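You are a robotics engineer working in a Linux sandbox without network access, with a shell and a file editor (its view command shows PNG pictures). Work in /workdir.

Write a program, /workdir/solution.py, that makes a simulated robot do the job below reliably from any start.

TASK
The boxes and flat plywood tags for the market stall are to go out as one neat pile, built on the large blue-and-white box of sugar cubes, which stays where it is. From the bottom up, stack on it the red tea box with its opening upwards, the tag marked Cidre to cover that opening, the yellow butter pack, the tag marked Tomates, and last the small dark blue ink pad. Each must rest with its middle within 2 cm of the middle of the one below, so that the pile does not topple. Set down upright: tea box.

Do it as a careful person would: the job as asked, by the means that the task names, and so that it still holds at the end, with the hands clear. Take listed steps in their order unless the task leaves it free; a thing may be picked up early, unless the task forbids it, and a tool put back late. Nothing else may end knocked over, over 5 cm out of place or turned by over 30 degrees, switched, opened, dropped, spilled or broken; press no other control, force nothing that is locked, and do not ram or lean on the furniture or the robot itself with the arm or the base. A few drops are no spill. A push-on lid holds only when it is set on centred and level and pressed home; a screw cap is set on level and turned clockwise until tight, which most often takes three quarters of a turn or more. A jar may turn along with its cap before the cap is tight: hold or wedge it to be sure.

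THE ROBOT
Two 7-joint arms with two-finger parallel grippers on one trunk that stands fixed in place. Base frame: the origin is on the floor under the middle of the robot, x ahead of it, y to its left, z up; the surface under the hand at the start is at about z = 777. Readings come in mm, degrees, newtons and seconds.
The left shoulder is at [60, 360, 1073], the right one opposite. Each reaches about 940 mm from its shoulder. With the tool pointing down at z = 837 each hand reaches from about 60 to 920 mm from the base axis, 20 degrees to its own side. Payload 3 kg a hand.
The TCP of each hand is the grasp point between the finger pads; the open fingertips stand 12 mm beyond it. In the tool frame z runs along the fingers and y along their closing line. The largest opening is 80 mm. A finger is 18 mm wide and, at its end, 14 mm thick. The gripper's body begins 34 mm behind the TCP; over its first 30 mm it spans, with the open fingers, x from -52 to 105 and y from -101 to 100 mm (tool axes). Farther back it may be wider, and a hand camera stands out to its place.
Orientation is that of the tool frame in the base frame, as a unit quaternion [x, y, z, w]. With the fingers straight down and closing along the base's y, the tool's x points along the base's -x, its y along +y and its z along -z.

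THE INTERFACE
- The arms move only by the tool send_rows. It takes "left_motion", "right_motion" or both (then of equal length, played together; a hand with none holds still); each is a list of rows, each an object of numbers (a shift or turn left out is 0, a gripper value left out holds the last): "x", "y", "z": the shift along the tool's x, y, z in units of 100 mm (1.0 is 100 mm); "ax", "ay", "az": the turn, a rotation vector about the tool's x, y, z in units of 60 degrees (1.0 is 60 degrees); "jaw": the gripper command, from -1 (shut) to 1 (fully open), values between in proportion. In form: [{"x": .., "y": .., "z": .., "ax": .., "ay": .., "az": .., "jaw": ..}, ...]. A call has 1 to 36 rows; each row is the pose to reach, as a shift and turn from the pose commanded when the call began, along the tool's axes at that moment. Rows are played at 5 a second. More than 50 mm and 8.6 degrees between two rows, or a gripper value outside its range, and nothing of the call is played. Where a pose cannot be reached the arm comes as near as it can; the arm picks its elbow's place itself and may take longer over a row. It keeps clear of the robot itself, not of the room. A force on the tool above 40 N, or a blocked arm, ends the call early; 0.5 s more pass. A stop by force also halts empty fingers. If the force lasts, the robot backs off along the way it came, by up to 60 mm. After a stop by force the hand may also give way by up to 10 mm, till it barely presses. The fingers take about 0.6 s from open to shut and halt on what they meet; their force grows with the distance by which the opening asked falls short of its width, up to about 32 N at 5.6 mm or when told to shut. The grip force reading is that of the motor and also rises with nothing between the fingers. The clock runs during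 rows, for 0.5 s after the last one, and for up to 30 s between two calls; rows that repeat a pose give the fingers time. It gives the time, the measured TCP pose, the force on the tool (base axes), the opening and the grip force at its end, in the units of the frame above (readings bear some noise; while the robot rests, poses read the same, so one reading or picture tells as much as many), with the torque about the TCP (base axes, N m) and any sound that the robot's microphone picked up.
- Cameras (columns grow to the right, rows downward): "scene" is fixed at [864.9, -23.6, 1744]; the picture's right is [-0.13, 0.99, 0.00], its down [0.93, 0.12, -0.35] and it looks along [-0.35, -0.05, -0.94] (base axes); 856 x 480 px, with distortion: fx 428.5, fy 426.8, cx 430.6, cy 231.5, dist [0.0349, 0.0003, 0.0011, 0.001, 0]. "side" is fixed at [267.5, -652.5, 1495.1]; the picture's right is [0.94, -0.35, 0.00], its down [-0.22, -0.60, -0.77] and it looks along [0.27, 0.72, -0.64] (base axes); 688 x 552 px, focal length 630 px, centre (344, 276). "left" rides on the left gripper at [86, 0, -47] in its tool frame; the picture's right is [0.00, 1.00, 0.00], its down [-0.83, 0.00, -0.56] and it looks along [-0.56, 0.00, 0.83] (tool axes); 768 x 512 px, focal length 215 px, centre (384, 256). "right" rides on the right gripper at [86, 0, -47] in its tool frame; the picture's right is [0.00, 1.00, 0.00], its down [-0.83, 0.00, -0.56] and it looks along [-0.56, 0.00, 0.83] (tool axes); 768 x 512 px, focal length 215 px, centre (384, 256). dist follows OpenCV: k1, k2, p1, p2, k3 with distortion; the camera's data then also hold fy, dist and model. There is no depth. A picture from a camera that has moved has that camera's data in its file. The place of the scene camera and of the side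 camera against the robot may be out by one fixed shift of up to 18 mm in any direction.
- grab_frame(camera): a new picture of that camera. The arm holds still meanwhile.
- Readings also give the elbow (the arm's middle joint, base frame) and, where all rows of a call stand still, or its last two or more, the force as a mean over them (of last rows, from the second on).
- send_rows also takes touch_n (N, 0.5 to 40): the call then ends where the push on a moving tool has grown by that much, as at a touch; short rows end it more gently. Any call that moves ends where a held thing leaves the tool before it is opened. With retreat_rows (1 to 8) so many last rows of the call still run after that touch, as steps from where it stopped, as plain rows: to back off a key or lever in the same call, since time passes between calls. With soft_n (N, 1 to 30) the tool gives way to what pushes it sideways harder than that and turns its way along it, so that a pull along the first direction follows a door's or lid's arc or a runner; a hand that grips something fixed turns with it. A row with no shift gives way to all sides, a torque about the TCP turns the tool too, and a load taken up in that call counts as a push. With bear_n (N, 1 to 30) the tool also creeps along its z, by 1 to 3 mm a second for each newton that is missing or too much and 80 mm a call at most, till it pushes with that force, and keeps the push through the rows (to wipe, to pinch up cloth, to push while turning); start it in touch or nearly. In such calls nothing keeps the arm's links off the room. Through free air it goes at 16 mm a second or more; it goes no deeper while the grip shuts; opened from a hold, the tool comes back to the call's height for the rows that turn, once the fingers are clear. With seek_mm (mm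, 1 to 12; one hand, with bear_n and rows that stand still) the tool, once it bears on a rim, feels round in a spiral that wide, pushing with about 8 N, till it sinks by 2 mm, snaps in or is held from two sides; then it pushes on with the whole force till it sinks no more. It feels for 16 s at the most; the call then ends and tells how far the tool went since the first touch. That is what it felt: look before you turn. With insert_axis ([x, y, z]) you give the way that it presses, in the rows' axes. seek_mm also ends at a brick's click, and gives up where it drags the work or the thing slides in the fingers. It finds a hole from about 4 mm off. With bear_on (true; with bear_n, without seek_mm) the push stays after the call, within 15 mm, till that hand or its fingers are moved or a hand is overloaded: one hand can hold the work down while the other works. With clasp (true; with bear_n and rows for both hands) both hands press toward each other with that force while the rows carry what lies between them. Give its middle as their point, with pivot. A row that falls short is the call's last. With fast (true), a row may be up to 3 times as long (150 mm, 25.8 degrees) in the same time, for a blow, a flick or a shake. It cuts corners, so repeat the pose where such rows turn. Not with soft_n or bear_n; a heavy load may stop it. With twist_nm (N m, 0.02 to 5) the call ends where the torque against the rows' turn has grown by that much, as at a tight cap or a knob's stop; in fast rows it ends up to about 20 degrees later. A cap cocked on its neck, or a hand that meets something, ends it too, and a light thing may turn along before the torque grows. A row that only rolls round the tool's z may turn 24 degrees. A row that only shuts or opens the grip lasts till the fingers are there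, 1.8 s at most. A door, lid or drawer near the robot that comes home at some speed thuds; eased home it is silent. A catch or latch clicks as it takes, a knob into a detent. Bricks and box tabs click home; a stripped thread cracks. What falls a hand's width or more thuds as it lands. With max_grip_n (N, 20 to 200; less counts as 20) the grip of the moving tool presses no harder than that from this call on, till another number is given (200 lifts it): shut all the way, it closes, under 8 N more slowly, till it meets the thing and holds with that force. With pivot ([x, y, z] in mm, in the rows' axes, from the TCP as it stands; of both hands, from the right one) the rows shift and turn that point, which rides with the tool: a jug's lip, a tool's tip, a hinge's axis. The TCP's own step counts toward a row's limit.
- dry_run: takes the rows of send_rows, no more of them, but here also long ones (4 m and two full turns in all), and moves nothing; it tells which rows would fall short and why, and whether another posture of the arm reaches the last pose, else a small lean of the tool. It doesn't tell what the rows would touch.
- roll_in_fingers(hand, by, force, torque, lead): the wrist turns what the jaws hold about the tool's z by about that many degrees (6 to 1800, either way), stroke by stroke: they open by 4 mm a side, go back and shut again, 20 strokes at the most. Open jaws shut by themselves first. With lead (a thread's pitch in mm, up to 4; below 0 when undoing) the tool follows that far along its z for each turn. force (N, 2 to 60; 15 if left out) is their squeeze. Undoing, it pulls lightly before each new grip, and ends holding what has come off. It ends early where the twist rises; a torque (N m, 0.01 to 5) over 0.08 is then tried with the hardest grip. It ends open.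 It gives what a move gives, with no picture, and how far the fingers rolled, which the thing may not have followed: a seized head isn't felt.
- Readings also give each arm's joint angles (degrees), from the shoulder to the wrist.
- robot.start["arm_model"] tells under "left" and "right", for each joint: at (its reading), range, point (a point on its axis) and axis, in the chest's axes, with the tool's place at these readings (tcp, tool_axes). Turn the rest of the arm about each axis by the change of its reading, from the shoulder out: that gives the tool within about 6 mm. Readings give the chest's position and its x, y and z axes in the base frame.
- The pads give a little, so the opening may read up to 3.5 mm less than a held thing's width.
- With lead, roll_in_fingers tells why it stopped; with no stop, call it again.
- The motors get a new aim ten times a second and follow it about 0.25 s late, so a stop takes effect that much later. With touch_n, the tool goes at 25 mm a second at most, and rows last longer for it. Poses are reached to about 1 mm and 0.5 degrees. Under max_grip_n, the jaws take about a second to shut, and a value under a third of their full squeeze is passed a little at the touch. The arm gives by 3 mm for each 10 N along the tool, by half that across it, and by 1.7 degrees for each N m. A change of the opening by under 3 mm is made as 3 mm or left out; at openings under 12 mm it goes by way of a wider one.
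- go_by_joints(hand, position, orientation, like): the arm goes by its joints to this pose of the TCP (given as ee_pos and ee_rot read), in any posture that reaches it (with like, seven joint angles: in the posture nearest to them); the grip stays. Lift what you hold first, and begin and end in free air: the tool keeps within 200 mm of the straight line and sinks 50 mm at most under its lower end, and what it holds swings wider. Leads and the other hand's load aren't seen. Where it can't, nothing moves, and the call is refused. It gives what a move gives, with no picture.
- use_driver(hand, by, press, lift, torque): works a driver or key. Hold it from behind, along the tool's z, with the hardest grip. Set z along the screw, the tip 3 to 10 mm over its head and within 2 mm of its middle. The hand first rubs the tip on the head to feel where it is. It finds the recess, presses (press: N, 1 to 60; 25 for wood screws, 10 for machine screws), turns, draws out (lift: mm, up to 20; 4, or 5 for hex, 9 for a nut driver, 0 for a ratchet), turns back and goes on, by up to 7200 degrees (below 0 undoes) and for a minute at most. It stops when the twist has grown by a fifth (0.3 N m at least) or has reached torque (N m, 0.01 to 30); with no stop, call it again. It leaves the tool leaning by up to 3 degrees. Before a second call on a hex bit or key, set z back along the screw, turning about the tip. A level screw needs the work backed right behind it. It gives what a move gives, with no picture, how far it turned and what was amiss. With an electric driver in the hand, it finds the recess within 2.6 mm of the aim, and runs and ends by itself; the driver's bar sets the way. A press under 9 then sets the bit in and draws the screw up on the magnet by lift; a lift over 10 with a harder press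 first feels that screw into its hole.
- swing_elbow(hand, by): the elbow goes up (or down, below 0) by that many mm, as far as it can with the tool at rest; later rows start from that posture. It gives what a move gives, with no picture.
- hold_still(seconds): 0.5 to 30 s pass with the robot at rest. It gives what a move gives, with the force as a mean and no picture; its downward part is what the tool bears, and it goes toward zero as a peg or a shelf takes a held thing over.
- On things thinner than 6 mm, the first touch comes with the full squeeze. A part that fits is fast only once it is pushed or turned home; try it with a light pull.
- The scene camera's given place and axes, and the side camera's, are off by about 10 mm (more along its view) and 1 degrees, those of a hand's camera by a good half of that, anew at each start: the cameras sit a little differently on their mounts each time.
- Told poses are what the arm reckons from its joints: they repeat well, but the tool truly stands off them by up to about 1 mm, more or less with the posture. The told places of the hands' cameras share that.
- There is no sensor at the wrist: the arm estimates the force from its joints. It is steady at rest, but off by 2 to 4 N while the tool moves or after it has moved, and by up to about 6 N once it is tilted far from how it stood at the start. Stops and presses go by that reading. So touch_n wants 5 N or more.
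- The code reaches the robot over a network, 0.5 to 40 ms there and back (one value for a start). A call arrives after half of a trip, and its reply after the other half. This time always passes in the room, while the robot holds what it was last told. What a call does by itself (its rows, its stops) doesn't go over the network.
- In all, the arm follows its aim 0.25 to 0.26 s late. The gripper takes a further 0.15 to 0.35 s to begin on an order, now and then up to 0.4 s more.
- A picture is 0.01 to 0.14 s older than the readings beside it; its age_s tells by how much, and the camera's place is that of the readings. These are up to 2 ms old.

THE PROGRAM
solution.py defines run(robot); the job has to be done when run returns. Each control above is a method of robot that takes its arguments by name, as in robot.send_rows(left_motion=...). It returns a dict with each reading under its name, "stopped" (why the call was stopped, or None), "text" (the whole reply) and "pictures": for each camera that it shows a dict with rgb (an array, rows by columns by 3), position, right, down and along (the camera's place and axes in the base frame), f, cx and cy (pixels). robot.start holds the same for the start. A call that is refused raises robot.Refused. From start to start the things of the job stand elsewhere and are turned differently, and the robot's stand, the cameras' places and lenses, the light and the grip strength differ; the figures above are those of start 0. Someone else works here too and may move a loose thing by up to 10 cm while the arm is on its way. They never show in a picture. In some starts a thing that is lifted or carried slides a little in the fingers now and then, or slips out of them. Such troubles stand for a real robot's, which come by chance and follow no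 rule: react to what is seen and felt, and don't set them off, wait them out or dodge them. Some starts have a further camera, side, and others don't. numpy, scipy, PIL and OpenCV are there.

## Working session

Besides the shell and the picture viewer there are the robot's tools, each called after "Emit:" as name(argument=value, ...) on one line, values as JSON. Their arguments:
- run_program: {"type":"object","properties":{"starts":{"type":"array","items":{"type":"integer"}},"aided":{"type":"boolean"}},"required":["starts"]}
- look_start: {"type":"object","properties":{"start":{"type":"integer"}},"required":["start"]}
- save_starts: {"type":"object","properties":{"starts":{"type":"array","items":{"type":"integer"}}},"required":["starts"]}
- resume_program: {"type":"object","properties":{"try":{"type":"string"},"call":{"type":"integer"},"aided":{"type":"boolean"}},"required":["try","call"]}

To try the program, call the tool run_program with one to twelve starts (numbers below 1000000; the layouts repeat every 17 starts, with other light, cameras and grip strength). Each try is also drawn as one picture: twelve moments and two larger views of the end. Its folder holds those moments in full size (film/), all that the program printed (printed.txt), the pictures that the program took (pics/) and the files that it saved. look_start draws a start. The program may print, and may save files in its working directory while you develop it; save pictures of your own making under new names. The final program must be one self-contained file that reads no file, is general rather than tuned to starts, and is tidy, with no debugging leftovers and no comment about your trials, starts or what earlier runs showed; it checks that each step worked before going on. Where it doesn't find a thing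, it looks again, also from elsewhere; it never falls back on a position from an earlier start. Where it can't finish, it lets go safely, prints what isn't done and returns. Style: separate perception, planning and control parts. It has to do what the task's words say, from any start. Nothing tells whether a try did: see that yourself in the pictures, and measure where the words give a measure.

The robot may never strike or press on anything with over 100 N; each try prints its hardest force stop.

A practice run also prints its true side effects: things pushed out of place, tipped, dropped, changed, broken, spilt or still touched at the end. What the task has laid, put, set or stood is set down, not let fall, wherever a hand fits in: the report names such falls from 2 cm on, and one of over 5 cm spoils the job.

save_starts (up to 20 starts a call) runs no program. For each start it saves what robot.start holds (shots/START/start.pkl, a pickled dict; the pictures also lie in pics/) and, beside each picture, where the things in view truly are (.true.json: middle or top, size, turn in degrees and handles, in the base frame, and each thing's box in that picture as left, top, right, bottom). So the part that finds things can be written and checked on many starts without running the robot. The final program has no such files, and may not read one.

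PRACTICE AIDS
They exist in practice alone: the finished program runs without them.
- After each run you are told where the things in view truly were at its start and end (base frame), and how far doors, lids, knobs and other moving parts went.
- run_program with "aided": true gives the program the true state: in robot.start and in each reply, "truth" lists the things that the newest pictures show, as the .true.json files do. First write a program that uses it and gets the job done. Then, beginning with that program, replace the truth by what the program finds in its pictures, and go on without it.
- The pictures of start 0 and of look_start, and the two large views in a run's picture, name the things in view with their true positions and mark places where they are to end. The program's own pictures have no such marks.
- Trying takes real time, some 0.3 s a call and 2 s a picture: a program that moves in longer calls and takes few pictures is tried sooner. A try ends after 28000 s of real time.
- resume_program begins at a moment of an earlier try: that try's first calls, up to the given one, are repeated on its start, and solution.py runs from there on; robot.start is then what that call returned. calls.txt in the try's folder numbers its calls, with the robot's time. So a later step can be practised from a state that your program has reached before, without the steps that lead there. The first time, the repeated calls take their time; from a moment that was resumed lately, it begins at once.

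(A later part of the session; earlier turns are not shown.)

```bash
cd /workdir && cat src/30_arm.py src/40_job.py
```

```text
# ---------------------------------------------------------------------------
# Control
# ---------------------------------------------------------------------------

MAX_ROWS, ROW_TURN = 36, 8.0
GRIP_LIMIT, GRIP_PER_MM = 20, 2.4
TOUCH_GIVE = 1.3
MOST_MOVES = 40

# The force (N) with which a thing is held at its middle, and 30 mm off it, where it tends to swing.
GRIP_FORCES = {TEA: (12, 19), CIDRE: (13, 13), BUTTER: (9, 14), TOMATES: (13, 13), INK: (13, 13)}


def interpolate(start, waypoints, step):
    """Evenly paced poses along the waypoints, at most step and ROW_TURN apart."""
    poses = [start, *waypoints]
    gaps = np.array([pose_gap(a, b) for a, b in zip(poses, poses[1:])])
    marks = np.concatenate([[0], np.cumsum(np.max(gaps / (step, ROW_TURN), axis=1) + 1e-6)])
    stations = np.interp(np.linspace(0, marks[-1], int(marks[-1]) + 2)[1:-1], marks, range(len(poses)))
    return [blend(poses[int(station)], poses[int(station) + 1], station % 1) for station in stations] + poses[-1:]


class Arm:
    """Moves one hand, and keeps its latest readings and what it holds (in the tool frame)."""

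    def __init__(self, robot, side):
        self.robot, self.side = robot, side
        model = robot.start["arm_model"][side]
        shoulder = np.add(robot.start["chest position"], model["point"][0])
        self.reach = Reach(side, shoulder, tuple(model["range"][-1]))
        self._read(robot.start)
        self.aim, self.asked_opening, self.asked_force, self.load = self.pose, self.opening, 0.0, None
        self.camera = Camera(np.eye(4), np.ones(3))

    def view_in(self, reply):
        return View(reply["pictures"][self.side], self.camera, self.pose, self.opening)

    def look(self):
        return self.view_in(self.robot.grab_frame(camera=self.side))

    def remoteness(self, place):
        from_shoulder, from_hand = np.linalg.norm([self.reach.shoulder[:2], self.aim[:2, 3]] - place[:2], axis=1)
        return from_shoulder + from_hand / 3

    def _read(self, reply):
        self.pose = make_pose(reply[f"{self.side}_ee_pos"], Rotation.from_quat(reply[f"{self.side}_ee_rot"]))
        self.opening, self.grip_force = reply[f"{self.side}_grip_width"], reply[f"{self.side}_grip_force"]

    def _row(self, pose):
        change = np.linalg.inv(self.aim) @ pose
        turn = Rotation.from_matrix(change[:3, :3]).as_rotvec(degrees=True)
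        return dict(zip(("x", "y", "z", "ax", "ay", "az"), map(float, (*change[:3, 3] / 100, *turn / 60))))

    def _play(self, poses, opening=None, **options):
        """Send poses as rows; tells why the arm stopped early, or None."""
        jaw = {} if opening is None else {"jaw": float(2 * opening / FULL_OPENING - 1)}
        while poses:
            batch = list(itertools.takewhile(lambda pose: pose_gap(self.aim, pose)[1] < 170, poses[:MAX_ROWS]))
            rows = [{**self._row(pose), **jaw} for pose in batch]
            try:
                reply = self.robot.send_rows(**{f"{self.side}_motion": rows}, **options)
            except self.robot.Refused as refusal:
                raise Setback(str(refusal)) from refusal
            self._read(reply)
            distance, angle = pose_gap(self.pose, batch[-1])
            followed = not reply["stopped"] and distance < 1.5 and angle < 1
            self.aim = batch[-1] if followed else self.pose
            if reply["stopped"]:
                return reply["stopped"]
            if distance > 6 or angle > 3:
                raise Setback(f"the {self.side} hand fell short by {distance:.0f} mm")
            poses = poses[len(batch):]
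            if poses and not followed:
                poses = [batch[-1], *poses]
        return None

    def can_follow(self, waypoints):
        every = -(-len(waypoints) // MAX_ROWS)
        rows = [self._row(pose) for pose in waypoints[::-1][::every][::-1]]
        try:
            return "fall short" not in self.robot.dry_run(**{f"{self.side}_motion": rows})["text"]
        except self.robot.Refused:
            return False

    def move(self, waypoints, step=40.0, opening=None, **options):
        stop = self._play(interpolate(self.aim, waypoints, step), opening, **options)
        if stop:
            raise Setback(stop)

    def feel_toward(self, pose, step, force=5):
        """Go toward a pose until something is touched; tells whether it was."""
        stop = self._play(interpolate(self.aim, [pose], step), touch_n=force)
        if stop and self.load is not None and "as was asked" not in stop:
            raise Setback(stop)
        return stop is not None

    def skim(self, gap):
        """From a touch of the counter, lift the fingertips just clear of it."""
        height = self.pose[2, 3] + gap
        for _ in range(6):
            error = height - self.pose[2, 3]
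            if abs(error) < 0.45:
                return
            self._play([raised(self.aim, np.clip(error, -0.7, 0.7))])

    def rise(self, height, step=20.0):
        self.move([self.reach.within(raised(self.aim, height))], step)

    def set_opening(self, opening):
        self.asked_opening = min(opening, FULL_OPENING)
        self._play([self.aim] * 2, self.asked_opening, max_grip_n=GRIP_LIMIT)

    def grip(self, thing, force):
        """Close the fingers on a thing, which lines it up between them."""
        turn = level_pose((0, 0, 0), wrap(tool_angles(self.pose)[0] - thing.yaw, 180))
        held = np.linalg.inv(self.pose) @ shifted(turn @ shifted(thing.pose, -thing.centre), thing.centre)
        held[1, 3] = 0
        self.load, self.asked_force = thing.at(held), force
        self.set_opening(thing.levelled().size[1] - 2)
        self.squeeze()

    def squeeze(self):
        """Narrow the opening, step by step, until the fingers press the load as hard as asked, or as they can."""
        while self.grip_force < self.asked_force - 1.5 and self.asked_opening > self.opening - 10:
            if self.asked_opening < self.load.size[1] - 20:
                raise Setback("there is nothing between the fingers")
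            self.set_opening(self.asked_opening - min((self.asked_force - self.grip_force) / GRIP_PER_MM, 4.5))

    @property
    def held(self):
        return self.load.at(self.pose @ self.load.pose)

    def holds(self):
        self._read(self.robot.hold_still(seconds=1.0))
        return self.grip_force > 2

    def placing(self, pose, goal):
        """The tool pose, turned like this one, at which the load stands where the goal does."""
        held = self.load.at(pose @ self.load.pose)
        return shifted(pose, (*goal.centre[:2] - held.centre[:2], goal.bottom - held.bottom))

    def lower(self, pose):
        """Bring the load down until it rests; tells how far above this pose the tool then is."""
        self.move([raised(pose, max(self.aim[2, 3] - pose[2, 3], 10))], step=10)
        if self.feel_toward(raised(pose, 8), 4):
            self.rise(2)
        if not self.feel_toward(raised(pose, -16 - self.load.at(pose @ self.load.pose).tilt), 1.3):
            raise Setback("there is nothing to set it down on")
        return self.pose[2, 3] - pose[2, 3]

    def withdraw(self):
        """Let go of the load, if there is one, and rise."""
        if self.load is not None:
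            self.set_opening(max(opening_for(self.load), self.opening + 8))
            self.load = None
        self.rise(HOVER)


class Job:
    """Looks, picks a move, makes it and checks it, until the pile stands."""

    def __init__(self, robot):
        self.arms = {side: Arm(robot, side) for side in SIDES}
        self.reaches = [arm.reach for arm in self.arms.values()]
        self.middle = rough_middle([arm.view_in(robot.start) for arm in self.arms.values()])
        self.scene = unexplored(self.middle)
        self.last_seen, self.missed, self.clutter_map = {}, {}, None

    def run(self):
        self.survey()
        for _ in range(MOST_MOVES):
            if not unstacked(self.scene):
                return
            self.attempt(self.choose(self.scene) or self.way_out())

    def finish(self):
        for arm in self.arms.values():
            with contextlib.suppress(Setback):
                self.park(arm, [box.centre for box in self.scene.things.values()] + [self.middle])
        for name in self.scene.missing:
            print(f"The {name} was not found.")
        left_over = unstacked(self.scene, GREATEST_OFFSET)
        print(f"Not stacked: {', '.join(left_over)}." if left_over else "The pile stands.")

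    # Getting about

    def other(self, arm):
        return next(other for other in self.arms.values() if other is not arm)

    def travel(self, arm, goal, opening=None):
        route = plan_route(arm.reach, arm.aim, goal, self.scene, arm.load)
        arm.move(route, 40 if arm.load is None else 30, opening)

    def park(self, arm, work):
        pose = plan_parking(arm.reach, self.other(arm).reach, work)
        if pose_gap(pose, arm.aim)[0] > 10:
            self.travel(arm, pose)

    def make_room(self, arm, work):
        with contextlib.suppress(Setback):
            self.park(self.other(arm), [*work, arm.aim[:3, 3]])

    # Looking

    def look_around(self, arm, place, radii):
        poses = plan_lookouts(arm.reach, place, self.scene, radii)
        self.make_room(arm, [pose[:3, 3] for pose in poses])
        views = []
        for pose in poses:
            if arm.can_follow(arm.reach.sweep(arm.aim, pose)):
                with contextlib.suppress(Setback):
                    self.travel(arm, pose, FULL_OPENING)
                views.append(arm.look())
        return views

    def places_to_search(self, first):
        yield first
        for name in self.scene.missing:
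            if name in self.last_seen and np.linalg.norm(self.last_seen[name].centre[:2] - first[:2]) > 80:
                yield self.last_seen[name].centre
        ahead = unit(self.middle)
        yield from self.middle + 200 * np.array([ahead[::-1] * (-1, 1), ahead[::-1] * (1, -1), ahead])

    def survey(self):
        """Calibrate the cameras, and map the counter and all that is on it."""
        calibrated = []
        for place in self.places_to_search(self.middle):
            views = [view for arm in self.arms.values() for view in self.look_around(arm, place, (450, 620))]
            with contextlib.suppress(Setback):
                counter = map_counter(views, place)
                self.scene = add_missing(views, self.scene.extended(counter.outline) if calibrated else counter, {})
                calibrated += views
            if not self.scene.missing:
                break
        if not calibrated:
            raise Setback("the pictures show too little of the counter")
        self.clutter_map = ClutterMap(self.scene)
        self.map_clutter(calibrated)
        for place in plan_close_looks(self.scene):
            self.look_again(place)

    def map_clutter(self, views):
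        self.clutter_map.add(views, self.scene)
        self.scene = replace(self.scene, clutter=self.clutter_map.points())

    def look_again(self, place):
        """Bring the scene round a place up to date, and search on until nothing is missing."""
        self.last_seen.update(self.scene.things)
        for spot in self.places_to_search(place):
            views = []
            for arm in sorted(self.arms.values(), key=lambda arm: arm.remoteness(spot)):
                views += self.look_around(arm, spot, (340, 750))
                if len(views) > 2:
                    self.scene = bring_up_to_date(views, self.scene, spot, self.last_seen)
                    if not self.scene.missing:
                        self.map_clutter(views)
                        return

    def measure(self, view, name, weight):
        """Correct a thing's place by a clear, close view of it."""
        self.accept(name, recheck([view], self.scene, name), weight)

    def confirm(self, view, name, weight, *screens):
        """Make sure that a thing is still in its place, by a view that may show just a part of it."""
        known = self.scene.things[name]
        clue = Clue(view, known, [*self.scene.without(name).things.values(), *screens])
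        self.accept(name, sight([clue], known, RESTING), weight)

    def accept(self, name, sighting, weight):
        """Move a thing that share of the way to a sighting, which has to bear the scene out."""
        known = self.scene.things[name]
        if sighting.merit > FAIR and max(pose_gap(known.pose, sighting.thing.pose)) < 9:
            self.scene = self.scene.with_thing(name, known.at(blend(known.pose, sighting.thing.pose, weight)))
        # A thing that was missed at this place before has since been found there from several sides.
        elif name not in self.missed or self.missed[name].offset_from(known) > 5:
            self.missed[name] = known
            raise Setback(f"the {name} does not show where it should be")

    # Handling

    def choose(self, scene):
        """The best move in a scene that the arm can make, or None."""
        for move in plan_next(scene, self.reaches):
            arm = self.arms[move.side]
            self.make_room(arm, [move.start[:3, 3], move.end[:3, 3]])
            if arm.can_follow(move.course(arm.reach, arm.aim)):
                return move
        return None

    def way_out(self):
        """A move found by a fresh look or, at last, by leaving it to the hand to feel whether tall clutter is there."""
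        next_thing = self.scene.things.get(unstacked(self.scene)[0])
        self.look_again(self.middle if next_thing is None else next_thing.centre)
        low = self.scene.clutter[self.scene.clutter[:, 2] < self.scene.floor + 25]
        move = self.choose(self.scene) or self.choose(replace(self.scene, clutter=low))
        if move is None:
            raise Setback("no move is left that would bring the pile on")
        return move

    def attempt(self, move):
        arm = self.arms[move.side]
        self.last_seen.update(self.scene.things)
        try:
            self.reach_for(arm, move)
            if move.pushing:
                self.push(arm, move)
            else:
                self.carry(arm, move)
            self.measure(arm.look(), move.name, 0.6)
        except Setback as setback:
            print(f"Setback with the {move.name}: {setback}")
            self.scene = replace(self.scene, mishaps=(*self.scene.mishaps, move.start[:2, 3]))
            place = arm.pose[:3, 3]
            with contextlib.suppress(Setback):
                arm.withdraw()
            self.look_again(place)

    def reach_for(self, arm, move):
        """Bring the hand down beside a thing, going by close views of it."""
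        known = self.scene.things[move.name]
        self.travel(arm, raised(move.start, HOVER), move.opening)
        if abs(arm.opening - move.opening) > 3:
            arm.set_opening(move.opening)
        self.measure(arm.look(), move.name, 0.9)
        start = self.scene.things[move.name].levelled().pose @ np.linalg.inv(known.levelled().pose) @ move.start
        start[2, 3] = move.start[2, 3]
        arm.move([raised(start, HOVER - 15)])
        if arm.feel_toward(raised(start, 6 if is_thin(known) else 0), 5, force=7):
            raise Setback("the hand met something on its way down")
        if is_thin(known) and arm.feel_toward(raised(start, -6), 0.9):
            arm.skim(1.2 if move.pushing else 0.8)
        if not move.pushing:
            self.confirm(arm.look(), move.name, 0.0)

    def push(self, arm, move):
        thing, way = self.scene.things[move.name], (move.end - move.start)[:3, 3]
        blocked = arm.feel_toward(shifted(arm.aim, way), 5, force=8)
        arm.move([raised(shifted(arm.aim, -3 * unit(way)), 3)])
        if blocked:
            raise Setback("the push met resistance")
        self.scene = self.scene.with_thing(move.name, thing.at(move.goal))
        arm.withdraw()
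        arm.set_opening(FULL_OPENING)

    def carry(self, arm, move):
        """Grip a thing and set it down at the move's goal or, failing that, where it was."""
        thing, origin = self.scene.things[move.name], arm.aim
        off_centre = np.linalg.norm(origin[:2, 3] - thing.centre[:2])
        arm.grip(thing, np.interp(off_centre, (12, 30), GRIP_FORCES[move.name]))
        self.scene = self.scene.without(move.name)
        goal = thing.at(move.goal)
        try:
            arm.rise(headroom(thing) + 5, step=15)
            self.watch_load(arm)
            self.travel(arm, raised(arm.placing(move.end, goal), headroom(thing)))
            view = self.watch_load(arm)
            if is_stacked(self.scene.with_thing(move.name, goal), move.name, NEAT_OFFSET):
                self.confirm(view, BELOW[move.name], 0.4, arm.held)
                goal = goal.at(pose_on(self.scene.things[BELOW[move.name]], goal, goal.yaw))
            early = arm.lower(arm.placing(arm.aim, goal))
        except Setback:
            if arm.holds():
                self.put_back(arm, origin)
            raise
        resting = raised(level_pose(goal.centre, arm.held.yaw), np.clip(early + TOUCH_GIVE, 0, 2.5))
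        self.scene = self.scene.with_thing(move.name, thing.at(resting))
        arm.withdraw()

    def watch_load(self, arm):
        """Feel and see whether the load has slid in the fingers; gives the view."""
        arm.squeeze()
        view = arm.look()
        arm.load = arm.load.at(np.linalg.inv(arm.pose) @ held_as_seen(view, arm.held, self.scene).pose)
        return view

    def put_back(self, arm, origin):
        with contextlib.suppress(Setback):
            self.travel(arm, raised(origin, headroom(arm.load)))
        with contextlib.suppress(Setback):
            arm.feel_toward(raised(arm.aim, origin[2, 3] - arm.aim[2, 3]), 3)


def run(robot):
    job = Job(robot)
    try:
        job.run()
    except Setback as setback:
        print(f"Stopping: {setback}.")
    job.finish()
```

```bash
cd /workdir && sed -n 165,265p src/20_plan.py; cat src/10_see.py
```

```text
def opening_for(box):
    return min(FULL_OPENING, box.size[1] + 14)


@functools.cache
def grips(length, width, height):
    """Tool poses, in a thing's own frame, to pinch it across and to let it go, and their costs.

    At the limit of its reach the hand may come in askew, so that the fingers turn the
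    thing, or lean farther to set a tag down than it can to pick it up.
    """
    box = Box(np.eye(4), np.array([length, width, height]))
    leans, most_lean, easy_lean, easy_share, tip_heights = range(-48, 49, 8), 48, 20.0, 0.22, (3.5, 7.0)
    if is_thin(box):
        leans, most_lean, easy_lean, tip_heights = (-28, -20, -12, -6, 0, 6, 12, 20, 28), 12, 7.0, (0.5,)
    elif height > 36:
        easy_share, tip_heights = 0.15, (max(height - 36, 5), height - 28, height - 20)
    body, rows = hand_surface(BODY, 300), []
    for yaw, share, lean, tip in itertools.product((0, 180), np.linspace(-0.32, 0.32, 9), leans, tip_heights):
        for skew in (0, 14, -14) if abs(lean) > 30 and width < 69 else (0,):
            pick, release = (tool_pose((share * length, 0, tip + tip_depth(angle) - height / 2), yaw + skew, angle)
                             for angle in (np.clip(lean, -most_lean, most_lean), lean))
            over_ground = transform(pick, body)[:, 2].min() + height / 2
            if over_ground > 8 and clearance(release, FULL_OPENING, box.points, BODY) > 4:
                cost = (share / easy_share) ** 2 + (lean / easy_lean) ** 2 + (skew / 7) ** 2
                rows.append((pick, release, cost + 0.3 * tip_heights.index(tip)))
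    return [np.array(column) for column in zip(*rows)]


def mishap_cost(scene, poses):
    """The cost of tool poses by how often moves that began there, or nearby, have failed; once may be chance."""
    distances = np.linalg.norm(poses[..., None, :2, 3] - np.reshape(scene.mishaps, (-1, 2)), axis=-1)
    there, nearby = (distances < 6).sum(axis=-1), (distances < 50).sum(axis=-1)
    return MISHAP_COST * (np.maximum(there - 0.8, 0) + np.maximum(nearby - 3, 0) / 3)


def crowding_cost(pick, opening, obstacles):
    """The cost of a tool pose by how near the open hand comes to other things."""
    room = clearance(pick, opening, obstacles)
    return (max(10 - room, 0) / 4) ** 2 if room > LEAST_CLEARANCE else np.inf


def wrist_is_clear(reach, poses, obstacles):
    for plate in map(reach.wrist_underside, poses):
        high = obstacles[obstacles[:, 2] > plate[0, 2]]
        if (np.linalg.norm(high[:, None, :2] - plate[:, :2], axis=-1) < 20).any():
            return False
    return True


def plan_transfers(scene, name, goals, reaches, count=1, prepared=False):
    """The best ways to carry a thing to one of the (pose, cost) goals, the best first.

    With prepared, it is taken that other moves can first free the thing or bring it within reach.
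    """
    box = scene.things[name]
    if not goals or box.size[1] > FULL_OPENING - 3 or scene.is_burdened(name):
        return []
    picks, releases, grip_costs = grips(*box.size)
    picks, places = box.levelled().pose @ picks, np.array([goal @ releases for goal, _ in goals])
    costs = np.array([np.minimum(reach.work_cost(picks), RELAY_COST if prepared else np.inf) + reach.work_cost(places)
                      + np.abs(reach.wrist(picks)[1] - reach.wrist(places)[1]) / 400 for reach in reaches])
    costs += grip_costs + mishap_cost(scene, picks) + np.array([[cost] for _, cost in goals])
    obstacles = np.empty((0, 3)) if prepared else scene.obstacles(name)
    near = obstacles[np.linalg.norm(obstacles[:, :2] - box.centre[:2], axis=1) < 220]
    near = near[near[:, 2] > box.bottom + 2]
    opening, moves = opening_for(box), []
    for grip in np.argsort(costs.min(axis=(0, 1))):
        limit = moves[-1].cost if len(moves) == count else np.inf
        if costs[..., grip].min() >= limit:
            break
        for reach, by_goal in zip(reaches, costs[..., grip] + crowding_cost(picks[grip], opening, near)):
            index = by_goal.argmin()
            if by_goal[index] < limit:
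                goal, place = goals[index][0], places[index, grip]
                room = clearance(place, opening, obstacles[obstacles[:, 2] > box.at(goal).bottom + 2])
                if room > LEAST_CLEARANCE and wrist_is_clear(reach, (picks[grip], place), obstacles):
                    moves.append(Move(name, reach.side, picks[grip], place, goal, opening, by_goal[index]))
        moves = cheapest(moves, count)
    return moves


def pose_on(below, box, yaw):
    return level_pose((*below.centre[:2], below.top + box.size[2] / 2), yaw)


def stacking_goals(scene, name, reaches):
    """(pose, cost) for each way that a thing may lie on the pile."""
    box, below = scene.things[name], scene.things[BELOW[name]]
    if name == CIDRE:
        return [(pose_on(below, box, below.yaw + turn), 0.0) for turn in (0, 180)]
    goals = []
    for turn in range(0, 180, 15):
        cost = 0.0 if turn == 0 else 4.0 + abs(wrap(turn, 180)) / 30
        if name == TEA:
            cost += upper_layers_cost(scene, box.at(pose_on(below, box, below.yaw + turn)), reaches)
        goals += [(pose_on(below, box, below.yaw + turn + end), cost) for end in (0, 180)]
    return goals


# ---------------------------------------------------------------------------
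# Perception
# ---------------------------------------------------------------------------


@dataclass(eq=False)
class Camera:
    """What has been learnt about one hand camera: its shift on the mount and its colour cast."""

    mount: np.ndarray
    white: np.ndarray


class View:
    """One picture of a hand camera."""

    def __init__(self, picture, camera, tool, opening):
        self.camera, self.tool, self.opening = camera, tool, opening
        self.rgb = np.ascontiguousarray(picture["rgb"], np.uint8)
        self.told = make_pose(picture["position"], Rotation.from_matrix(
            np.column_stack([picture[axis] for axis in ("right", "down", "along")])))
        self.lens = np.array([[picture["f"], 0, picture["cx"] - 0.5],
                              [0, picture.get("fy", picture["f"]), picture["cy"] - 0.5], [0, 0, 1]])

    @property
    def pose(self):
        return self.told @ self.camera.mount

    def project(self, points):
        local = localise(self.pose, points) @ self.lens.T
        return local[..., :2] / np.maximum(local[..., 2:], 1.0)

    def shows(self, point):
        """Whether a point lies in the picture or just outside it."""
        size = np.array(self.rgb.shape[1::-1])
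        return localise(self.pose, point)[2] > 10 and (np.abs(self.project(point) - size / 2) < 0.55 * size).all()

    def mask_without(self, boxes):
        """A picture that is 1 where neither the gripper's body nor one of the boxes shows."""
        mask = np.zeros(self.rgb.shape[:2], np.uint8)
        mask[1:int(0.86 * len(mask)), 1:-1] = 1
        for box in boxes:
            points = box.surface(20)
            points = points[localise(self.pose, points)[:, 2] > 5]
            if len(points):
                cv2.fillConvexPoly(mask, cv2.convexHull(np.int32(self.project(points).round())), 0)
        return mask

    def fingers(self):
        """Boxes round the tips and the roots of this hand's fingers."""
        parts = ((np.array([22, 18, 23]), 3), (np.array([24, 23, 10]), -13), (np.array([26, 30, 28]), -32))
        return [Box(self.tool @ make_pose((0, side * (self.opening + size[1] - 3) / 2, height)), size)
                for side in (1, -1) for size, height in parts]

    def unmasked(self):
        return self.mask_without(self.fingers)

    def colours(self):
        """Red over green, blue over green and brightness, as logarithms and against the counter's grey."""
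        smooth = cv2.GaussianBlur(np.float32(self.rgb), (0, 0), 0.8)
        red, green, blue = cv2.split(np.log((smooth + 4) / np.float32(self.camera.white + 4)))
        return red - green, blue - green, np.maximum.reduce([red, green, blue])

    def from_above(self, image, grid, height):
        """The image as it looks from above if all that it shows lies at this height."""
        plane = np.array([[grid.step, 0, 0], [0, grid.step, 0], [*grid.origin, height] - self.pose[:3, 3]])
        mapping = self.lens @ (plane @ self.pose[:3, :3]).T
        warped = cv2.warpPerspective(image, mapping, (grid.count,) * 2, flags=cv2.INTER_LINEAR | cv2.WARP_INVERSE_MAP)
        cells = np.arange(grid.count)
        warped[mapping[2, 0] * cells + mapping[2, 1] * cells[:, None] + mapping[2, 2] < 1] = 0
        return warped


@dataclass(frozen=True)
class Grid:
    """A square map of the counter; its columns run along x and its rows along y."""

    middle: np.ndarray
    radius: float
    step: float

    @property
    def origin(self):
        return self.middle[:2] - self.radius

    @property
    def count(self):
        return int(2 * self.radius / self.step) + 1

    def place(self, cells):
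        return self.origin + self.step * np.asarray(cells)

    def cells(self, places):
        return np.int32(np.clip((places[..., :2] - self.origin) / self.step + 0.5, 0, self.count - 1))


def landmarks(view, grid, height):
    """Places on the counter, rays (camera frame) and descriptors of a view's distinct spots."""
    grey = cv2.createCLAHE(3.0, (6, 4)).apply(cv2.cvtColor(view.rgb, cv2.COLOR_RGB2GRAY))
    mask = cv2.erode(view.from_above(view.unmasked, grid, height), np.ones((9, 9), np.uint8))
    image = view.from_above(grey, grid, height)
    sift = cv2.SIFT_create(1500, contrastThreshold=0.02)
    upright = {spot.pt: cv2.KeyPoint(*spot.pt, spot.size, 0, 0, spot.octave) for spot in sift.detect(image, mask)}
    spots, descriptors = sift.compute(image, list(upright.values()))
    places = grid.place(np.reshape([spot.pt for spot in spots], (-1, 2)))
    rays = unit(localise(view.pose, np.column_stack([places, np.full(len(places), height)])))
    return places, rays, descriptors


def match_landmarks(views, grid, height):
    """For each spot found in two views: the indices of those views and its ray in each."""
    found = [landmarks(view, grid, height) for view in views]
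    indices, rays = [], []
    for (a, first), (b, second) in itertools.combinations(enumerate(found), 2):
        if min(len(first[0]), len(second[0])) < 2:
            continue
        nearby = np.uint8(np.linalg.norm(first[0][:, None] - second[0], axis=-1) < 90)
        for pair in cv2.BFMatcher().knnMatch(first[2], second[2], 2, nearby):
            if len(pair) == 2 and pair[0].distance < min(0.7 * pair[1].distance, 280):
                indices.append((a, b))
                rays.append((first[1][pair[0].queryIdx], second[1][pair[0].trainIdx]))
    return np.array(indices), np.array(rays)


def triangulate(poses, rays):
    """Where pairs of rays meet, by what angle (radians) they miss each other, and the sine between them."""
    origins, ways = poses[..., :3, 3], np.einsum("npij,npj->npi", poses[..., :3, :3], rays)
    across = np.cross(ways[:, 0], ways[:, 1])
    sine = np.maximum(np.linalg.norm(across, axis=1), 1e-6)
    base = origins[:, 1] - origins[:, 0]
    ranges = (np.cross(base[:, None], ways[:, ::-1]) * across[:, None]).sum(-1) / sine[:, None] ** 2
    miss = (base * across).sum(-1) / sine / np.maximum(np.linalg.norm(ranges, axis=1), 100)
    return (origins + ranges[..., None] * ways).mean(axis=1), miss, sine


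def calibrate(views, middle, height):
    """Set the cameras' mounts so that the views agree; gives the landmarks that several views confirm."""
    cameras = list(dict.fromkeys(view.camera for view in views))
    indices, rays = match_landmarks(views, Grid(middle, 520, 1.25), height)
    if len(indices) < 40:
        raise Setback("the pictures show too little to calibrate the cameras")

    def meet(values):
        for camera, (shift, turn) in zip(cameras, values.reshape(-1, 2, 3)):
            camera.mount = make_pose(6 * shift, Rotation.from_rotvec(0.6 * turn, degrees=True))
        return triangulate(np.array([view.pose for view in views])[indices], rays)

    def residuals(values, scale):
        miss = meet(values)[1] / scale
        return np.concatenate([np.sign(miss) * np.sqrt(np.log1p(miss ** 2)), values])

    values = np.zeros(6 * len(cameras))
    for scale in (0.02, 0.006, 0.002):
        values = least_squares(residuals, values, args=(scale,), max_nfev=25).x
    points, miss, sine = meet(values)
    sound = (np.abs(miss) < 0.003) & (sine > 0.25)
    points, indices = points[sound], indices[sound]
    groups = cKDTree(points).query_ball_point(points, 2.5)
    confirmed = [points[group].mean(axis=0) for group in groups if len(np.unique(indices[group])) >= 4]
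    return np.reshape(confirmed, (-1, 3))


def counter_height(landmarks):
    """The height of the lowest level that many landmarks share."""
    heights = landmarks[np.abs(landmarks[:, 2] - ROUGH_COUNTER_Z) < 25, 2]
    if len(heights) < 20:
        raise Setback("the pictures show too little of the counter")
    return np.percentile(heights[np.abs(heights - np.median(heights)) < 5], 5) - 0.5


def agreed_edges(views, grid, height):
    """For each cell, how well (0 to 1) the views agree on an edge there at this height."""
    ways, seen = 0, 0
    for view in views:
        grey = np.log(cv2.cvtColor(view.rgb, cv2.COLOR_RGB2GRAY) + np.float32(12))
        plan = view.from_above(cv2.GaussianBlur(grey, (0, 0), 0.7), grid, height)
        plan = cv2.GaussianBlur(plan, (0, 0), 0.8) - cv2.GaussianBlur(plan, (0, 0), 3)
        slope = cv2.Sobel(plan, -1, 1, 0) + 1j * cv2.Sobel(plan, -1, 0, 1)
        mask = cv2.erode(view.from_above(view.unmasked, grid, height), np.ones((9, 9), np.uint8))
        ways, seen = ways + mask * slope / np.hypot(np.abs(slope), 0.04), seen + mask
    return np.abs(ways) / np.maximum(seen, 7)


def counter_outline(views, middle, height):
    """The convex outline of the joints, stains and rims that lie at the counter's height."""
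    grid = Grid(middle, 560, 2.0)
    lower, level, higher = (agreed_edges(views, grid, height + rise) for rise in (-20, 0, 20))
    labels, _ = ndimage.label((level > 0.72) & (level > np.maximum(lower, higher) + 0.15), np.ones((3, 3)))
    cells = np.argwhere((labels > 0) & (np.bincount(labels.ravel())[labels] >= 30))
    if len(cells) < 300:
        raise Setback("the pictures show too little of the counter")
    return cv2.convexHull(np.float32(grid.place(cells[:, ::-1])))[:, 0]


def balance_white(views, grid, height):
    """Take the commonest colour within the grid, the counter's grey, as each camera's white."""
    for camera in {view.camera for view in views}:
        pixels = [view.from_above(view.rgb, grid, height)[view.from_above(view.unmasked, grid, height) > 0]
                  for view in views if view.camera is camera]
        camera.white = np.median(np.vstack(pixels), axis=0)
```

```bash
cd /workdir && cat src/15_find.py
```

```text
def ramp(values, zero, one):
    return np.clip((values - zero) / (one - zero), 0, 1)


def any_blue(red, blue, bright):
    return ramp(blue - 0.5 * red, 0.2, 0.5) * ramp(blue, 0.1, 0.25)


def navy(red, blue, bright):
    return ramp(blue, 0.15, 0.35) * ramp(red + 0.45 * blue, -0.12, 0.0)


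def scarlet(red, blue, bright):
    return ramp(red, 0.3, 0.7) * ramp(blue, -0.8, -0.5) * ramp(bright, -1.3, -0.6)


def yellow(red, blue, bright):
    return ramp(blue + red, -0.25, -0.55) * ramp(red, -0.25, -0.1)


def plywood(red, blue, bright):
    """About 1 in white light, and up to 2 in warm light, which tints the counter too."""
    return (2 * ramp(red - blue + 0.2 * bright, 0.06, 0.78) * ramp(blue + red, -0.5, -0.3)
            * ramp(blue + red, 0.25, 0.1) * ramp(bright, -0.8, -0.4))


def charcoal(red, blue, bright):
    return ramp(bright, -0.4, -0.9) * ramp(red - blue, 0.2, 0.0)


def colourful(red, blue, bright):
    return ramp(np.hypot(red, 0.7 * blue), 0.22, 0.34)


def black(red, blue, bright):
    return ramp(bright, -0.5, -0.9)


@dataclass(frozen=True)
class Look:
    """The tint and shape of a thing.

    Rings of four vertices, each given by its shares of the length, width and
    height, are joined by walls; after these come the base and the lid. The
    faces whose numbers are in bare lack the tint. axes tells which of its
    usual length, width and height lie along, across and upward.
    """

    tint: object = None
    rings: tuple = ((1, 1, -0.5), (1, 1, 0.5))
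    bare: tuple = ()
    axes: tuple = (0, 1, 2)

    def vertices(self):
        ring = np.array([(0.5, 0.5, 1), (-0.5, 0.5, 1), (-0.5, -0.5, 1), (0.5, -0.5, 1)])
        return np.vstack([ring * shares for shares in self.rings])

    def faces(self):
        """Vertex indices, anticlockwise as seen from outside."""
        top = len(self.vertices) - 4
        walls = [np.add(ring, (i, (i + 1) % 4, (i + 1) % 4 + 4, i + 4)) for ring in range(0, top, 4) for i in range(4)]
        return np.array([*walls, (3, 2, 1, 0), top + np.arange(4)])

    def tinted_faces(self):
        return np.delete(self.faces, list(self.bare), axis=0)


def border(faces, pixels):
    """Pairs of vertex indices round those of the faces that show, given the vertices' pixels."""
    sides = {pair for face in faces.tolist() if cv2.contourArea(np.float32(pixels[face]), True) < 0
             for pair in zip(face, face[1:] + face[:1])}
    return {pair for pair in sides if pair[::-1] not in sides}


CUBOID = Look()
CARTON = ((0.98, 0.86, -0.5), (0.97, 0.91, 0.08), (0.92, 0.75, 0.54))
PADDED_CASE = ((1, 1, -0.5), (1, 1, 0.35), (0.9, 0.85, 0.5))

# For each thing, the ways in which it may lie, the usual one first.
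LOOKS = {
    SUGAR: [Look(any_blue, bare=(1, 3))],
    TEA: [Look(scarlet, CARTON, bare=(1, 3, 9))],
    CIDRE: [Look(plywood)],
    BUTTER: [Look(yellow), Look(yellow, axes=(0, 2, 1)), Look(yellow, axes=(1, 2, 0))],
    TOMATES: [Look(plywood)],
    INK: [Look(navy, PADDED_CASE, bare=tuple(range(9))), Look(charcoal)],
}


@dataclass(frozen=True)
class Thing(Box):
    """A box that has been seen, and how it looks as it lies."""

    look: Look

    def lying_as(self, look):
        return Thing(self.pose, self.size[np.argsort(self.look.axes)][list(look.axes)], look)


def unseen(name):
    return Thing(np.eye(4), np.array(ROUGH_SIZE[name], float), LOOKS[name][0])


# How far a fit may shift (3), turn (3) and stretch (3) a box, along its own axes.
RESTING = np.array([15, 15, 0, 0, 0, 15, 0, 0, 0])
LOOSE = np.array([15, 15, 10, 15, 15, 15, 0, 0, 0])
UNMEASURED = np.array([15, 15, 0, 0, 0, 15, 0.03, 0.03, 0.03])
PINCHED = np.array([10, 0.3, 10, 1, 8, 0.5, 0, 0, 0])

# Merits of a sighting.
FAIR, LIKELY, CREDIBLE, CERTAIN = 0.85, 1.0, 1.08, 1.33


def vary(poses, changes):
    """Poses, each shifted and turned along its own axes."""
    steps = np.zeros(changes.shape[:-1] + (4, 4)) + np.eye(4)
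    steps[..., :3, 3] = changes[..., :3]
    steps[..., :3, :3] = Rotation.from_rotvec(changes[..., 3:6], degrees=True).as_matrix()
    return poses @ steps


def sample(image, pixels):
    """An image's values at an array of pixel positions."""
    flat = np.float32(np.clip(pixels, -1, 9999)).reshape(len(pixels), -1, 2)
    values = cv2.remap(image, flat, None, cv2.INTER_LINEAR, borderMode=cv2.BORDER_REPLICATE)
    return values.reshape(pixels.shape[:-1] + image.shape[2:])


def sum_within(row_sums, polygons):
    """An image's sum within each convex, anticlockwise polygon, from its running sums along the rows."""
    x, y = np.moveaxis(polygons, (-1, -2), (0, 1))[..., None]
    top, bottom = np.clip([y.min(axis=0), y.max(axis=0)], 0, len(row_sums))
    rows = top + (bottom - top) * np.arange(0.05, 1, 0.1, dtype=np.float32)
    fall = np.roll(y, -1, axis=0) - y + 1e-6
    columns = x + (rows - y) * ((np.roll(x, -1, axis=0) - x) / fall)
    left, right = np.where(fall > 0, columns, -np.inf).max(axis=0), np.where(fall > 0, np.inf, columns).min(axis=0)
    before, through = (sample(row_sums, np.stack([ends, rows], axis=-1)) for ends in (left, right))
    return np.maximum(through - before, 0).mean(axis=-2) * (bottom - top)


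class Clue:
    """What one view shows of a thing that is near a guess, among other things that may hide it."""

    def __init__(self, view, guess, others):
        self.view, self.look = view, guess.look
        screens = [*view.fingers, *(other.grown(4) for other in others)]
        self.open = np.float32(view.mask_without(box for box in screens if box.may_hide(guess, view.pose[:3, 3])))
        self.pixel_size = max(localise(view.pose, guess.centre)[2], 40) / view.lens[0, 0]
        tint = self.look.tint(*view.colours)
        window = grid_points(*[np.linspace(-1, 1, 30)] * 2) / self.pixel_size
        inside, around = (sample(tint, view.project(guess.centre) + radius * window) for radius in (35, 85))
        faint, strong = np.minimum(np.percentile(around, (40, 94)), (0.5, 1.0))
        strong = max(strong, faint + 0.4, np.percentile(inside, 75))
        self.tint = np.float32(ramp(tint, max(faint, strong - 1), strong))
        self.sums = np.cumsum(weighted(self.tint, self.open), axis=1)

    def areas(self, look, poses, size, zoom=1.0):
        """For each pose, how much (square mm) of the faces shows with the right tint, and at all."""
        pixels = self.view.project((look.vertices * size) @ poses[:, :3, :3].swapaxes(1, 2) + poses[:, None, :3, 3])
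        pixels += (zoom - 1) * (pixels - np.median(pixels, axis=1, keepdims=True))
        return sum_within(self.sums, np.float32(pixels)[:, look.tinted_faces]).sum(axis=1).T * self.pixel_size ** 2

    def _border_points(self, box):
        """Points on a box's border as shares of its size, their normals, and whether the tint ends there."""
        vertices = self.look.vertices
        pixels = self.view.project(transform(box.pose, vertices * box.size))
        tinted = border(self.look.tinted_faces, pixels)
        rows = []
        for first, last in sorted(tinted | border(self.look.faces, pixels)):
            course = pixels[last] - pixels[first]
            count = int(min(np.linalg.norm((vertices[last] - vertices[first]) * box.size) / 4, np.hypot(*course) / 3))
            normal = unit(course)[::-1] * (-1, 1)
            rows += [(*share, *normal, (first, last) in tinted)
                     for share in np.linspace(vertices[first], vertices[last], count + 2)[1:-1]]
        return np.split(np.reshape(rows, (-1, 6)), (3, 5), axis=1)

    def edges(self, box, scope):
        """For the points of a box's border that show: shares, normals, the nearest edge and its strength."""
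        shares, normals, tinted = self._border_points(box)
        if not len(shares):
            return shares, normals, normals, np.empty(0)
        points = transform(box.pose, shares * box.size)
        spread = max(scope / self.pixel_size, 1.0)
        offsets = np.arange(-2 * spread - 5, 2 * spread + 5, 0.25)
        lines = self.view.project(points)[:, None] + offsets[:, None] * normals[:, None]
        print_width = int(4 * (3 + 1.5 / self.pixel_size))
        tint = ndimage.grey_closing(sample(self.tint, lines), (1, print_width))
        colour = ndimage.grey_closing(np.log(sample(self.view.rgb, lines) + np.float32(15)), (1, print_width, 1))
        fading = np.clip(-15 * ndimage.gaussian_filter1d(tint, 5, axis=1, order=1), 0, 1)
        change = 20 * np.linalg.norm(ndimage.gaussian_filter1d(colour, 2, axis=1, order=1), axis=2)
        strength = change / (1 + change) * np.where(tinted, 0.15 + fading, 0.5)
        best = np.arange(len(lines)), (strength * np.exp(-0.5 * (offsets / spread) ** 2)).argmax(axis=1)
        seen = sample(self.open, lines[:, np.abs(offsets) < 2]).min(axis=1) > 0.5
        seen &= localise(self.view.pose, points)[:, 2] > 10
        return shares[seen], normals[seen], lines[best][seen], strength[best][seen]


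def overlap(clues, poses, size):
    """For each pose, how well (0 to 1) the thing's faces coincide with its tint in the pictures."""
    hit, shown = sum(clue.areas(clue.look, poses, size) for clue in clues)
    around = sum(clue.areas(CUBOID, poses, size, zoom=1.45)[0] for clue in clues)
    return hit / (shown + np.maximum(around - hit, 0) + 100 * len(clues))


def search(clues, box, freedom, floor, yaws=(0,)):
    """The box moved to where it overlaps best, by a random search that narrows down."""
    random = np.random.default_rng(0)
    poses = np.array([box.pose @ level_pose((0, 0, 0), yaw) for yaw in yaws])
    for spread in (1.0, 0.8, 0.6, 0.4, 0.25, 0.15):
        parents = np.repeat(poses, 130 // len(poses), axis=0)
        poses = np.vstack([poses, vary(parents, random.normal(size=(len(parents), 9)) * freedom * spread)])
        lowest = poses[:, 2, 3] - np.abs(poses[:, 2, :3]) @ box.size / 2
        poses[:, 2, 3] += np.maximum(floor - lowest, 0)
        poses = poses[np.argsort(-overlap(clues, poses, box.size))[:10]]
    return box.at(poses[0])


def fit_edges(clues, guess, freedom, scopes=(6, 3, 1.5)):
    """The box near a guess whose border lies on the pictures' edges, and the share of it that does."""
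    def varied(values):
        growth = guess.size * (values * freedom)[6:]
        return guess.grown(growth).at(raised(vary(guess.pose, values * freedom), growth[2] / 2))

    def misses(values, edges):
        box = varied(values)
        return np.concatenate([
            ((clue.view.project(transform(box.pose, shares * box.size)) - pixels) * normals).sum(axis=1)
            * min(clue.pixel_size, 1.0) for clue, (shares, normals, pixels, _) in zip(clues, edges)])

    def residuals(values, edges, weights, scope):
        miss = misses(values, edges) / (0.5 * scope)
        return np.concatenate([weights * np.sign(miss) * np.sqrt(np.log1p(miss ** 2)), values])

    values = np.zeros(len(freedom))
    for scope in scopes:
        edges = [clue.edges(varied(values), scope) for clue in clues]
        strengths = np.concatenate([strength for *_, strength in edges])
        values = least_squares(residuals, values, args=(edges, 0.5 * np.sqrt(strengths), scope), max_nfev=10).x
    met = (np.abs(misses(values, edges)) < 1.5) & (strengths > 0.15)
    return varied(values), met.sum() / max(len(met), 12)


@dataclass(frozen=True)
class Sighting:
    """A thing, the share of its border that lies on edges, and its overlap with the right tint."""

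    thing: Thing
    support: float = 0.0
    overlap: float = 0.0

    @property
    def merit(self):
        return self.support + 0.7 * self.overlap


def sight(clues, guess, freedom):
    if not clues:
        return Sighting(guess)
    thing, support = fit_edges(clues, guess, freedom)
    return Sighting(thing, support, overlap(clues, thing.pose[None], thing.size)[0])


def gather_clues(views, guess, scene):
    return [Clue(view, guess, scene.things.values()) for view in views if view.shows(guess.centre)]


def track(views, guess, freedom, scene):
    """The best sighting of a thing at or near the guess; the scene holds the other things."""
    clues = gather_clues(views, guess, scene)
    near = sight(clues, guess, freedom)
    if not clues or near.merit > CERTAIN:
        return near
    farther = sight(clues, search(clues, guess, freedom, min(scene.floor, guess.bottom)), freedom)
    return farther if farther.merit > max(near.merit + 0.1, CREDIBLE) else near


def grid_over(scene, step, margin):
    low, high = scene.outline.min(axis=0), scene.outline.max(axis=0)
    return Grid((low + high) / 2, (high - low).max() / 2 + margin, step)


def agreed_share(views, images, grid, height, least_views):
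    """For each cell, the mean of the images' first channel, given the second as its weight."""
    total, seen = cv2.split(sum(view.from_above(image, grid, height) for view, image in zip(views, images)))
    return total / np.maximum(seen, least_views)


def weighted(image, mask):
    return cv2.merge([image * mask, np.float32(mask)])


def likely_spots(views, thing, scene):
    """Places over the counter where the views agree on a patch of a thing's tint, the likeliest first."""
    grid = grid_over(scene, 6.0, 150)
    images = [cv2.blur(weighted(thing.look.tint(*view.colours), view.unmasked), (3, 3)) for view in views]
    highest = max([scene.floor] + [box.top for box in scene.things.values()])
    heights = np.arange(scene.floor, highest + 10, 12) + thing.size[2] / 2
    blur = np.sqrt(thing.size[0] * thing.size[1]) / 4 / grid.step
    layers = []
    for height in heights:
        agreed = agreed_share(views, images, grid, height, 0.4 * len(views) + 0.5) ** 2
        patches = cv2.GaussianBlur(agreed, (0, 0), blur) - cv2.GaussianBlur(agreed, (0, 0), 3 * blur)
        layers.append(patches * (1 - (height - heights[0]) / 600))
    best, levels = np.max(layers, axis=0), np.argmax(layers, axis=0)
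    peaks = np.argwhere((best == ndimage.maximum_filter(best, 9)) & (best > 0.015))
    spots = [np.array([*grid.place((column, row)), heights[levels[row, column]]])
             for row, column in sorted(peaks, key=lambda peak: -best[tuple(peak)])]
    return [spot for spot in spots if scene.depth(spot) > -150]


def sightings_near(views, thing, spot, scene, freedom):
    """Sightings of a thing that lies on the counter, on another thing or, less likely, aslant."""
    clues = gather_clues(views, Thing(make_pose(spot), np.ones(3), thing.look), scene)
    if not clues:
        return
    yaws = range(0, 180, 15)
    tops = [box.top for box in scene.things.values() if box.distance(np.array([*spot[:2], box.centre[2]])) < 15]
    for ground in (scene.floor, *tops):
        guess = thing.at(make_pose((*spot[:2], ground + thing.size[2] / 2)))
        yield sight(clues, search(clues, guess, RESTING, scene.floor, yaws), freedom)
    aslant = sight(clues, search(clues, thing.at(make_pose(spot)), LOOSE, scene.floor, yaws), LOOSE)
    yield replace(aslant, support=aslant.support - 0.1)


def is_plausible(thing, scene):
    """Whether a thing rests on something, cuts through nothing and is not just a known thing again."""
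    gaps = [thing.bottom - scene.floor] + [thing.parting(other)[0] for other in scene.things.values()]
    twins = [other for other in scene.things.values() if other.look.tint is thing.look.tint]
    return -7 < min(gaps) < 14 and all(np.linalg.norm(twin.centre - thing.centre) > 15 for twin in twins)


def find(views, ways_to_lie, scene, freedom=RESTING):
    """The best sighting of a thing anywhere over the counter; the scene holds the other things."""
    best = Sighting(ways_to_lie[0])
    for thing in ways_to_lie:
        for spot in likely_spots(views, thing, scene)[:7]:
            for sighting in sightings_near(views, thing, spot, scene, freedom):
                if sighting.merit > best.merit and is_plausible(sighting.thing, scene):
                    best = sighting
                if best.merit > CERTAIN:
                    return best
    return best


def lettering_aspect(views, tag, scene):
    """How many times as long as high the word on a tag is, or None if it shows none."""
    along, across = np.linspace(-0.43, 0.43, 87) * tag.size[0], np.linspace(-0.4, 0.4, 57) * tag.size[1]
    points = grid_points(along, across, (tag.size[2] / 2,))
    total, weights = 0, 1e-9
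    for clue in gather_clues(views, tag, scene):
        pixels = clue.view.project(transform(tag.pose, points))
        shade = np.log(sample(clue.view.rgb, pixels)[:, 0] + 10.0).reshape(len(along), len(across))
        weight = sample(clue.open, pixels) / clue.pixel_size ** 2
        total, weights = total + weight * ndimage.black_tophat(shade, 11).ravel(), weights + weight
    darkness = total / weights
    strokes = points[darkness > max(0.5 * np.percentile(darkness, 98), 0.15)]
    return strokes[:, 0].std() / strokes[:, 1].std() if len(strokes) > 150 else None


class ClutterMap:
    """Sums up for each cell over the counter, near views weighing more, how coloured and how black it shows."""

    def __init__(self, scene):
        self.grid, self.heights = grid_over(scene, 3.0, 50), scene.floor + np.arange(3, 100, 5)
        self.counter = cv2.fillConvexPoly(np.zeros((self.grid.count,) * 2, np.uint8), self.grid.cells(scene.outline), 1)
        self.sums = np.zeros((len(self.heights), *self.counter.shape, 3), np.float32)

    def add(self, views, scene):
        places = self.grid.place(np.indices(self.counter.shape).T)
        for view in views:
            mask = view.mask_without([*view.fingers, *(box.grown(10) for box in scene.things.values())])
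            image = cv2.merge([colourful(*view.colours) * mask, black(*view.colours) * mask, np.float32(mask)])
            weight = np.float32(0.5 + ramp(np.linalg.norm(places - view.pose[:2, 3], axis=-1, keepdims=True), 450, 150))
            for layer, height in zip(self.sums, self.heights):
                layer += weight * view.from_above(image, self.grid, height)

    def _bodies(self, channel, least_size, least_below, most_above):
        shares = self.sums[..., channel] / np.maximum(self.sums[..., 2], 3)
        agreed = (shares > 0.72) & (np.minimum.accumulate(shares) > least_below) & (shares[-1] <= most_above)
        cores = ndimage.minimum_filter(agreed, least_size)
        cores = ndimage.binary_dilation(cores & ndimage.binary_erosion(self.counter, iterations=5), None, 15, cores)
        return agreed & ndimage.maximum_filter(cores, np.add(least_size, 2))

    def points(self):
        """Points on whatever else stands on the counter: low coloured things, and black ones too bulky for shadows."""
        solid = self._bodies(0, (2, 3, 3), 0.2, 0.6) | self._bodies(1, (6, 7, 7), 0.6, 1.0)
        solid = np.logical_or.accumulate(solid[::-1])[::-1]
        cells = np.argwhere(solid & ~ndimage.binary_erosion(solid, border_value=1))
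        return np.column_stack([self.grid.place(cells[:, :0:-1]), self.heights[cells[:, 0]] + 2])


def rough_middle(views):
    """About where the things lie, from views that are not yet calibrated."""
    between_hands = np.mean([view.tool[:3, 3] for view in views], axis=0)
    balance_white(views, Grid(1.3 * between_hands, 300, 10), ROUGH_COUNTER_Z)
    spots = [spot for name in PILE for spot in likely_spots(views, unseen(name), unexplored(between_hands))[:1]]
    spots = np.array([between_hands, *spots])[:, :2]
    distances = np.linalg.norm(spots - np.median(spots, axis=0), axis=1)
    return spots[distances <= max(550, distances.min())].mean(axis=0)


def map_counter(views, middle):
    """Calibrate the cameras by the views, and give the bare counter."""
    floor = counter_height(calibrate(views, middle, ROUGH_COUNTER_Z))
    balance_white(views, Grid(middle, 200, 5), floor)
    return Scene({}, np.empty((0, 3)), counter_outline(views, middle, floor), floor)


def name_tags(views, scene):
    """The scene with the tags' names exchanged if the longer word, Tomates, is on the wrong one."""
    evidence = 0.0
    for name, sign in ((CIDRE, 1), (TOMATES, -1)):
        if scene.has(name) and (aspect := lettering_aspect(views, scene.things[name], scene.without(name))):
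            evidence += sign * np.log(aspect / 3.4)
    names = {CIDRE: TOMATES, TOMATES: CIDRE} if evidence > 0 else {}
    return replace(scene, things={names.get(name, name): thing for name, thing in scene.things.items()},
                   doubted=frozenset(names.get(name, name) for name in scene.doubted))


def add_missing(views, scene, last_seen):
    """The scene with those of its missing things that the views show."""
    missing = scene.missing
    for name in sorted(missing, key=lambda name: (name in scene.doubted, name in TAGS)):
        if name in scene.doubted and scene.is_burdened(name):
            continue
        thing, freedom = (last_seen[name], RESTING) if name in last_seen else (unseen(name), UNMEASURED)
        sighting = find(views, [thing.lying_as(look) for look in LOOKS[name]], scene.without(name), freedom)
        strayed = (name in last_seen) * ramp(scene.depth(sighting.thing.centre), 0, -50)
        if sighting.merit > LIKELY + 0.2 * strayed:
            scene = scene.with_thing(name, sighting.thing).extended([sighting.thing.centre[:2]])
    return name_tags(views, scene) if set(TAGS) <= set(missing) else scene


def recheck(views, scene, name):
    """The best sighting of a thing about where the scene has it."""
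    thing = scene.things[name]
    return track(views, thing, RESTING if thing.tilt < 0.1 else LOOSE, scene.without(name))


def review(views, scene, place):
    """The scene with the things round a place as the views show them; those that should show and don't are doubted."""
    for name in sorted(scene.things, key=lambda name: -scene.things[name].top):
        if np.linalg.norm(scene.things[name].centre[:2] - place[:2]) < 220:
            sighting = recheck(views, scene, name)
            if scene.is_burdened(name):
                scene = scene.with_thing(name, sighting.thing if sighting.merit > CERTAIN else scene.things[name])
            elif sighting.merit > LIKELY:
                scene = scene.with_thing(name, sighting.thing)
            else:
                scene = replace(scene, doubted=scene.doubted | {name})
    return scene


def bring_up_to_date(views, scene, place, last_seen):
    """Find and review by turns, since a thing that has moved may hide or uncover others."""
    scene = add_missing(views, scene, last_seen)
    for _ in PILE:
        reviewed = review(views, scene, place)
        scene = add_missing(views, reviewed, last_seen) if reviewed.doubted - scene.doubted else reviewed
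        if scene.missing == reviewed.missing:
            break
    return scene


def held_as_seen(view, expected, scene):
    """A thing between the fingers: as expected, unless the view shows that it has slid."""
    sighting = track([view], expected, PINCHED, scene)
    distance, angle = pose_gap(sighting.thing.pose, expected.pose)
    return sighting.thing if sighting.merit > CREDIBLE and (distance > 8 or angle > 7) else expected
```

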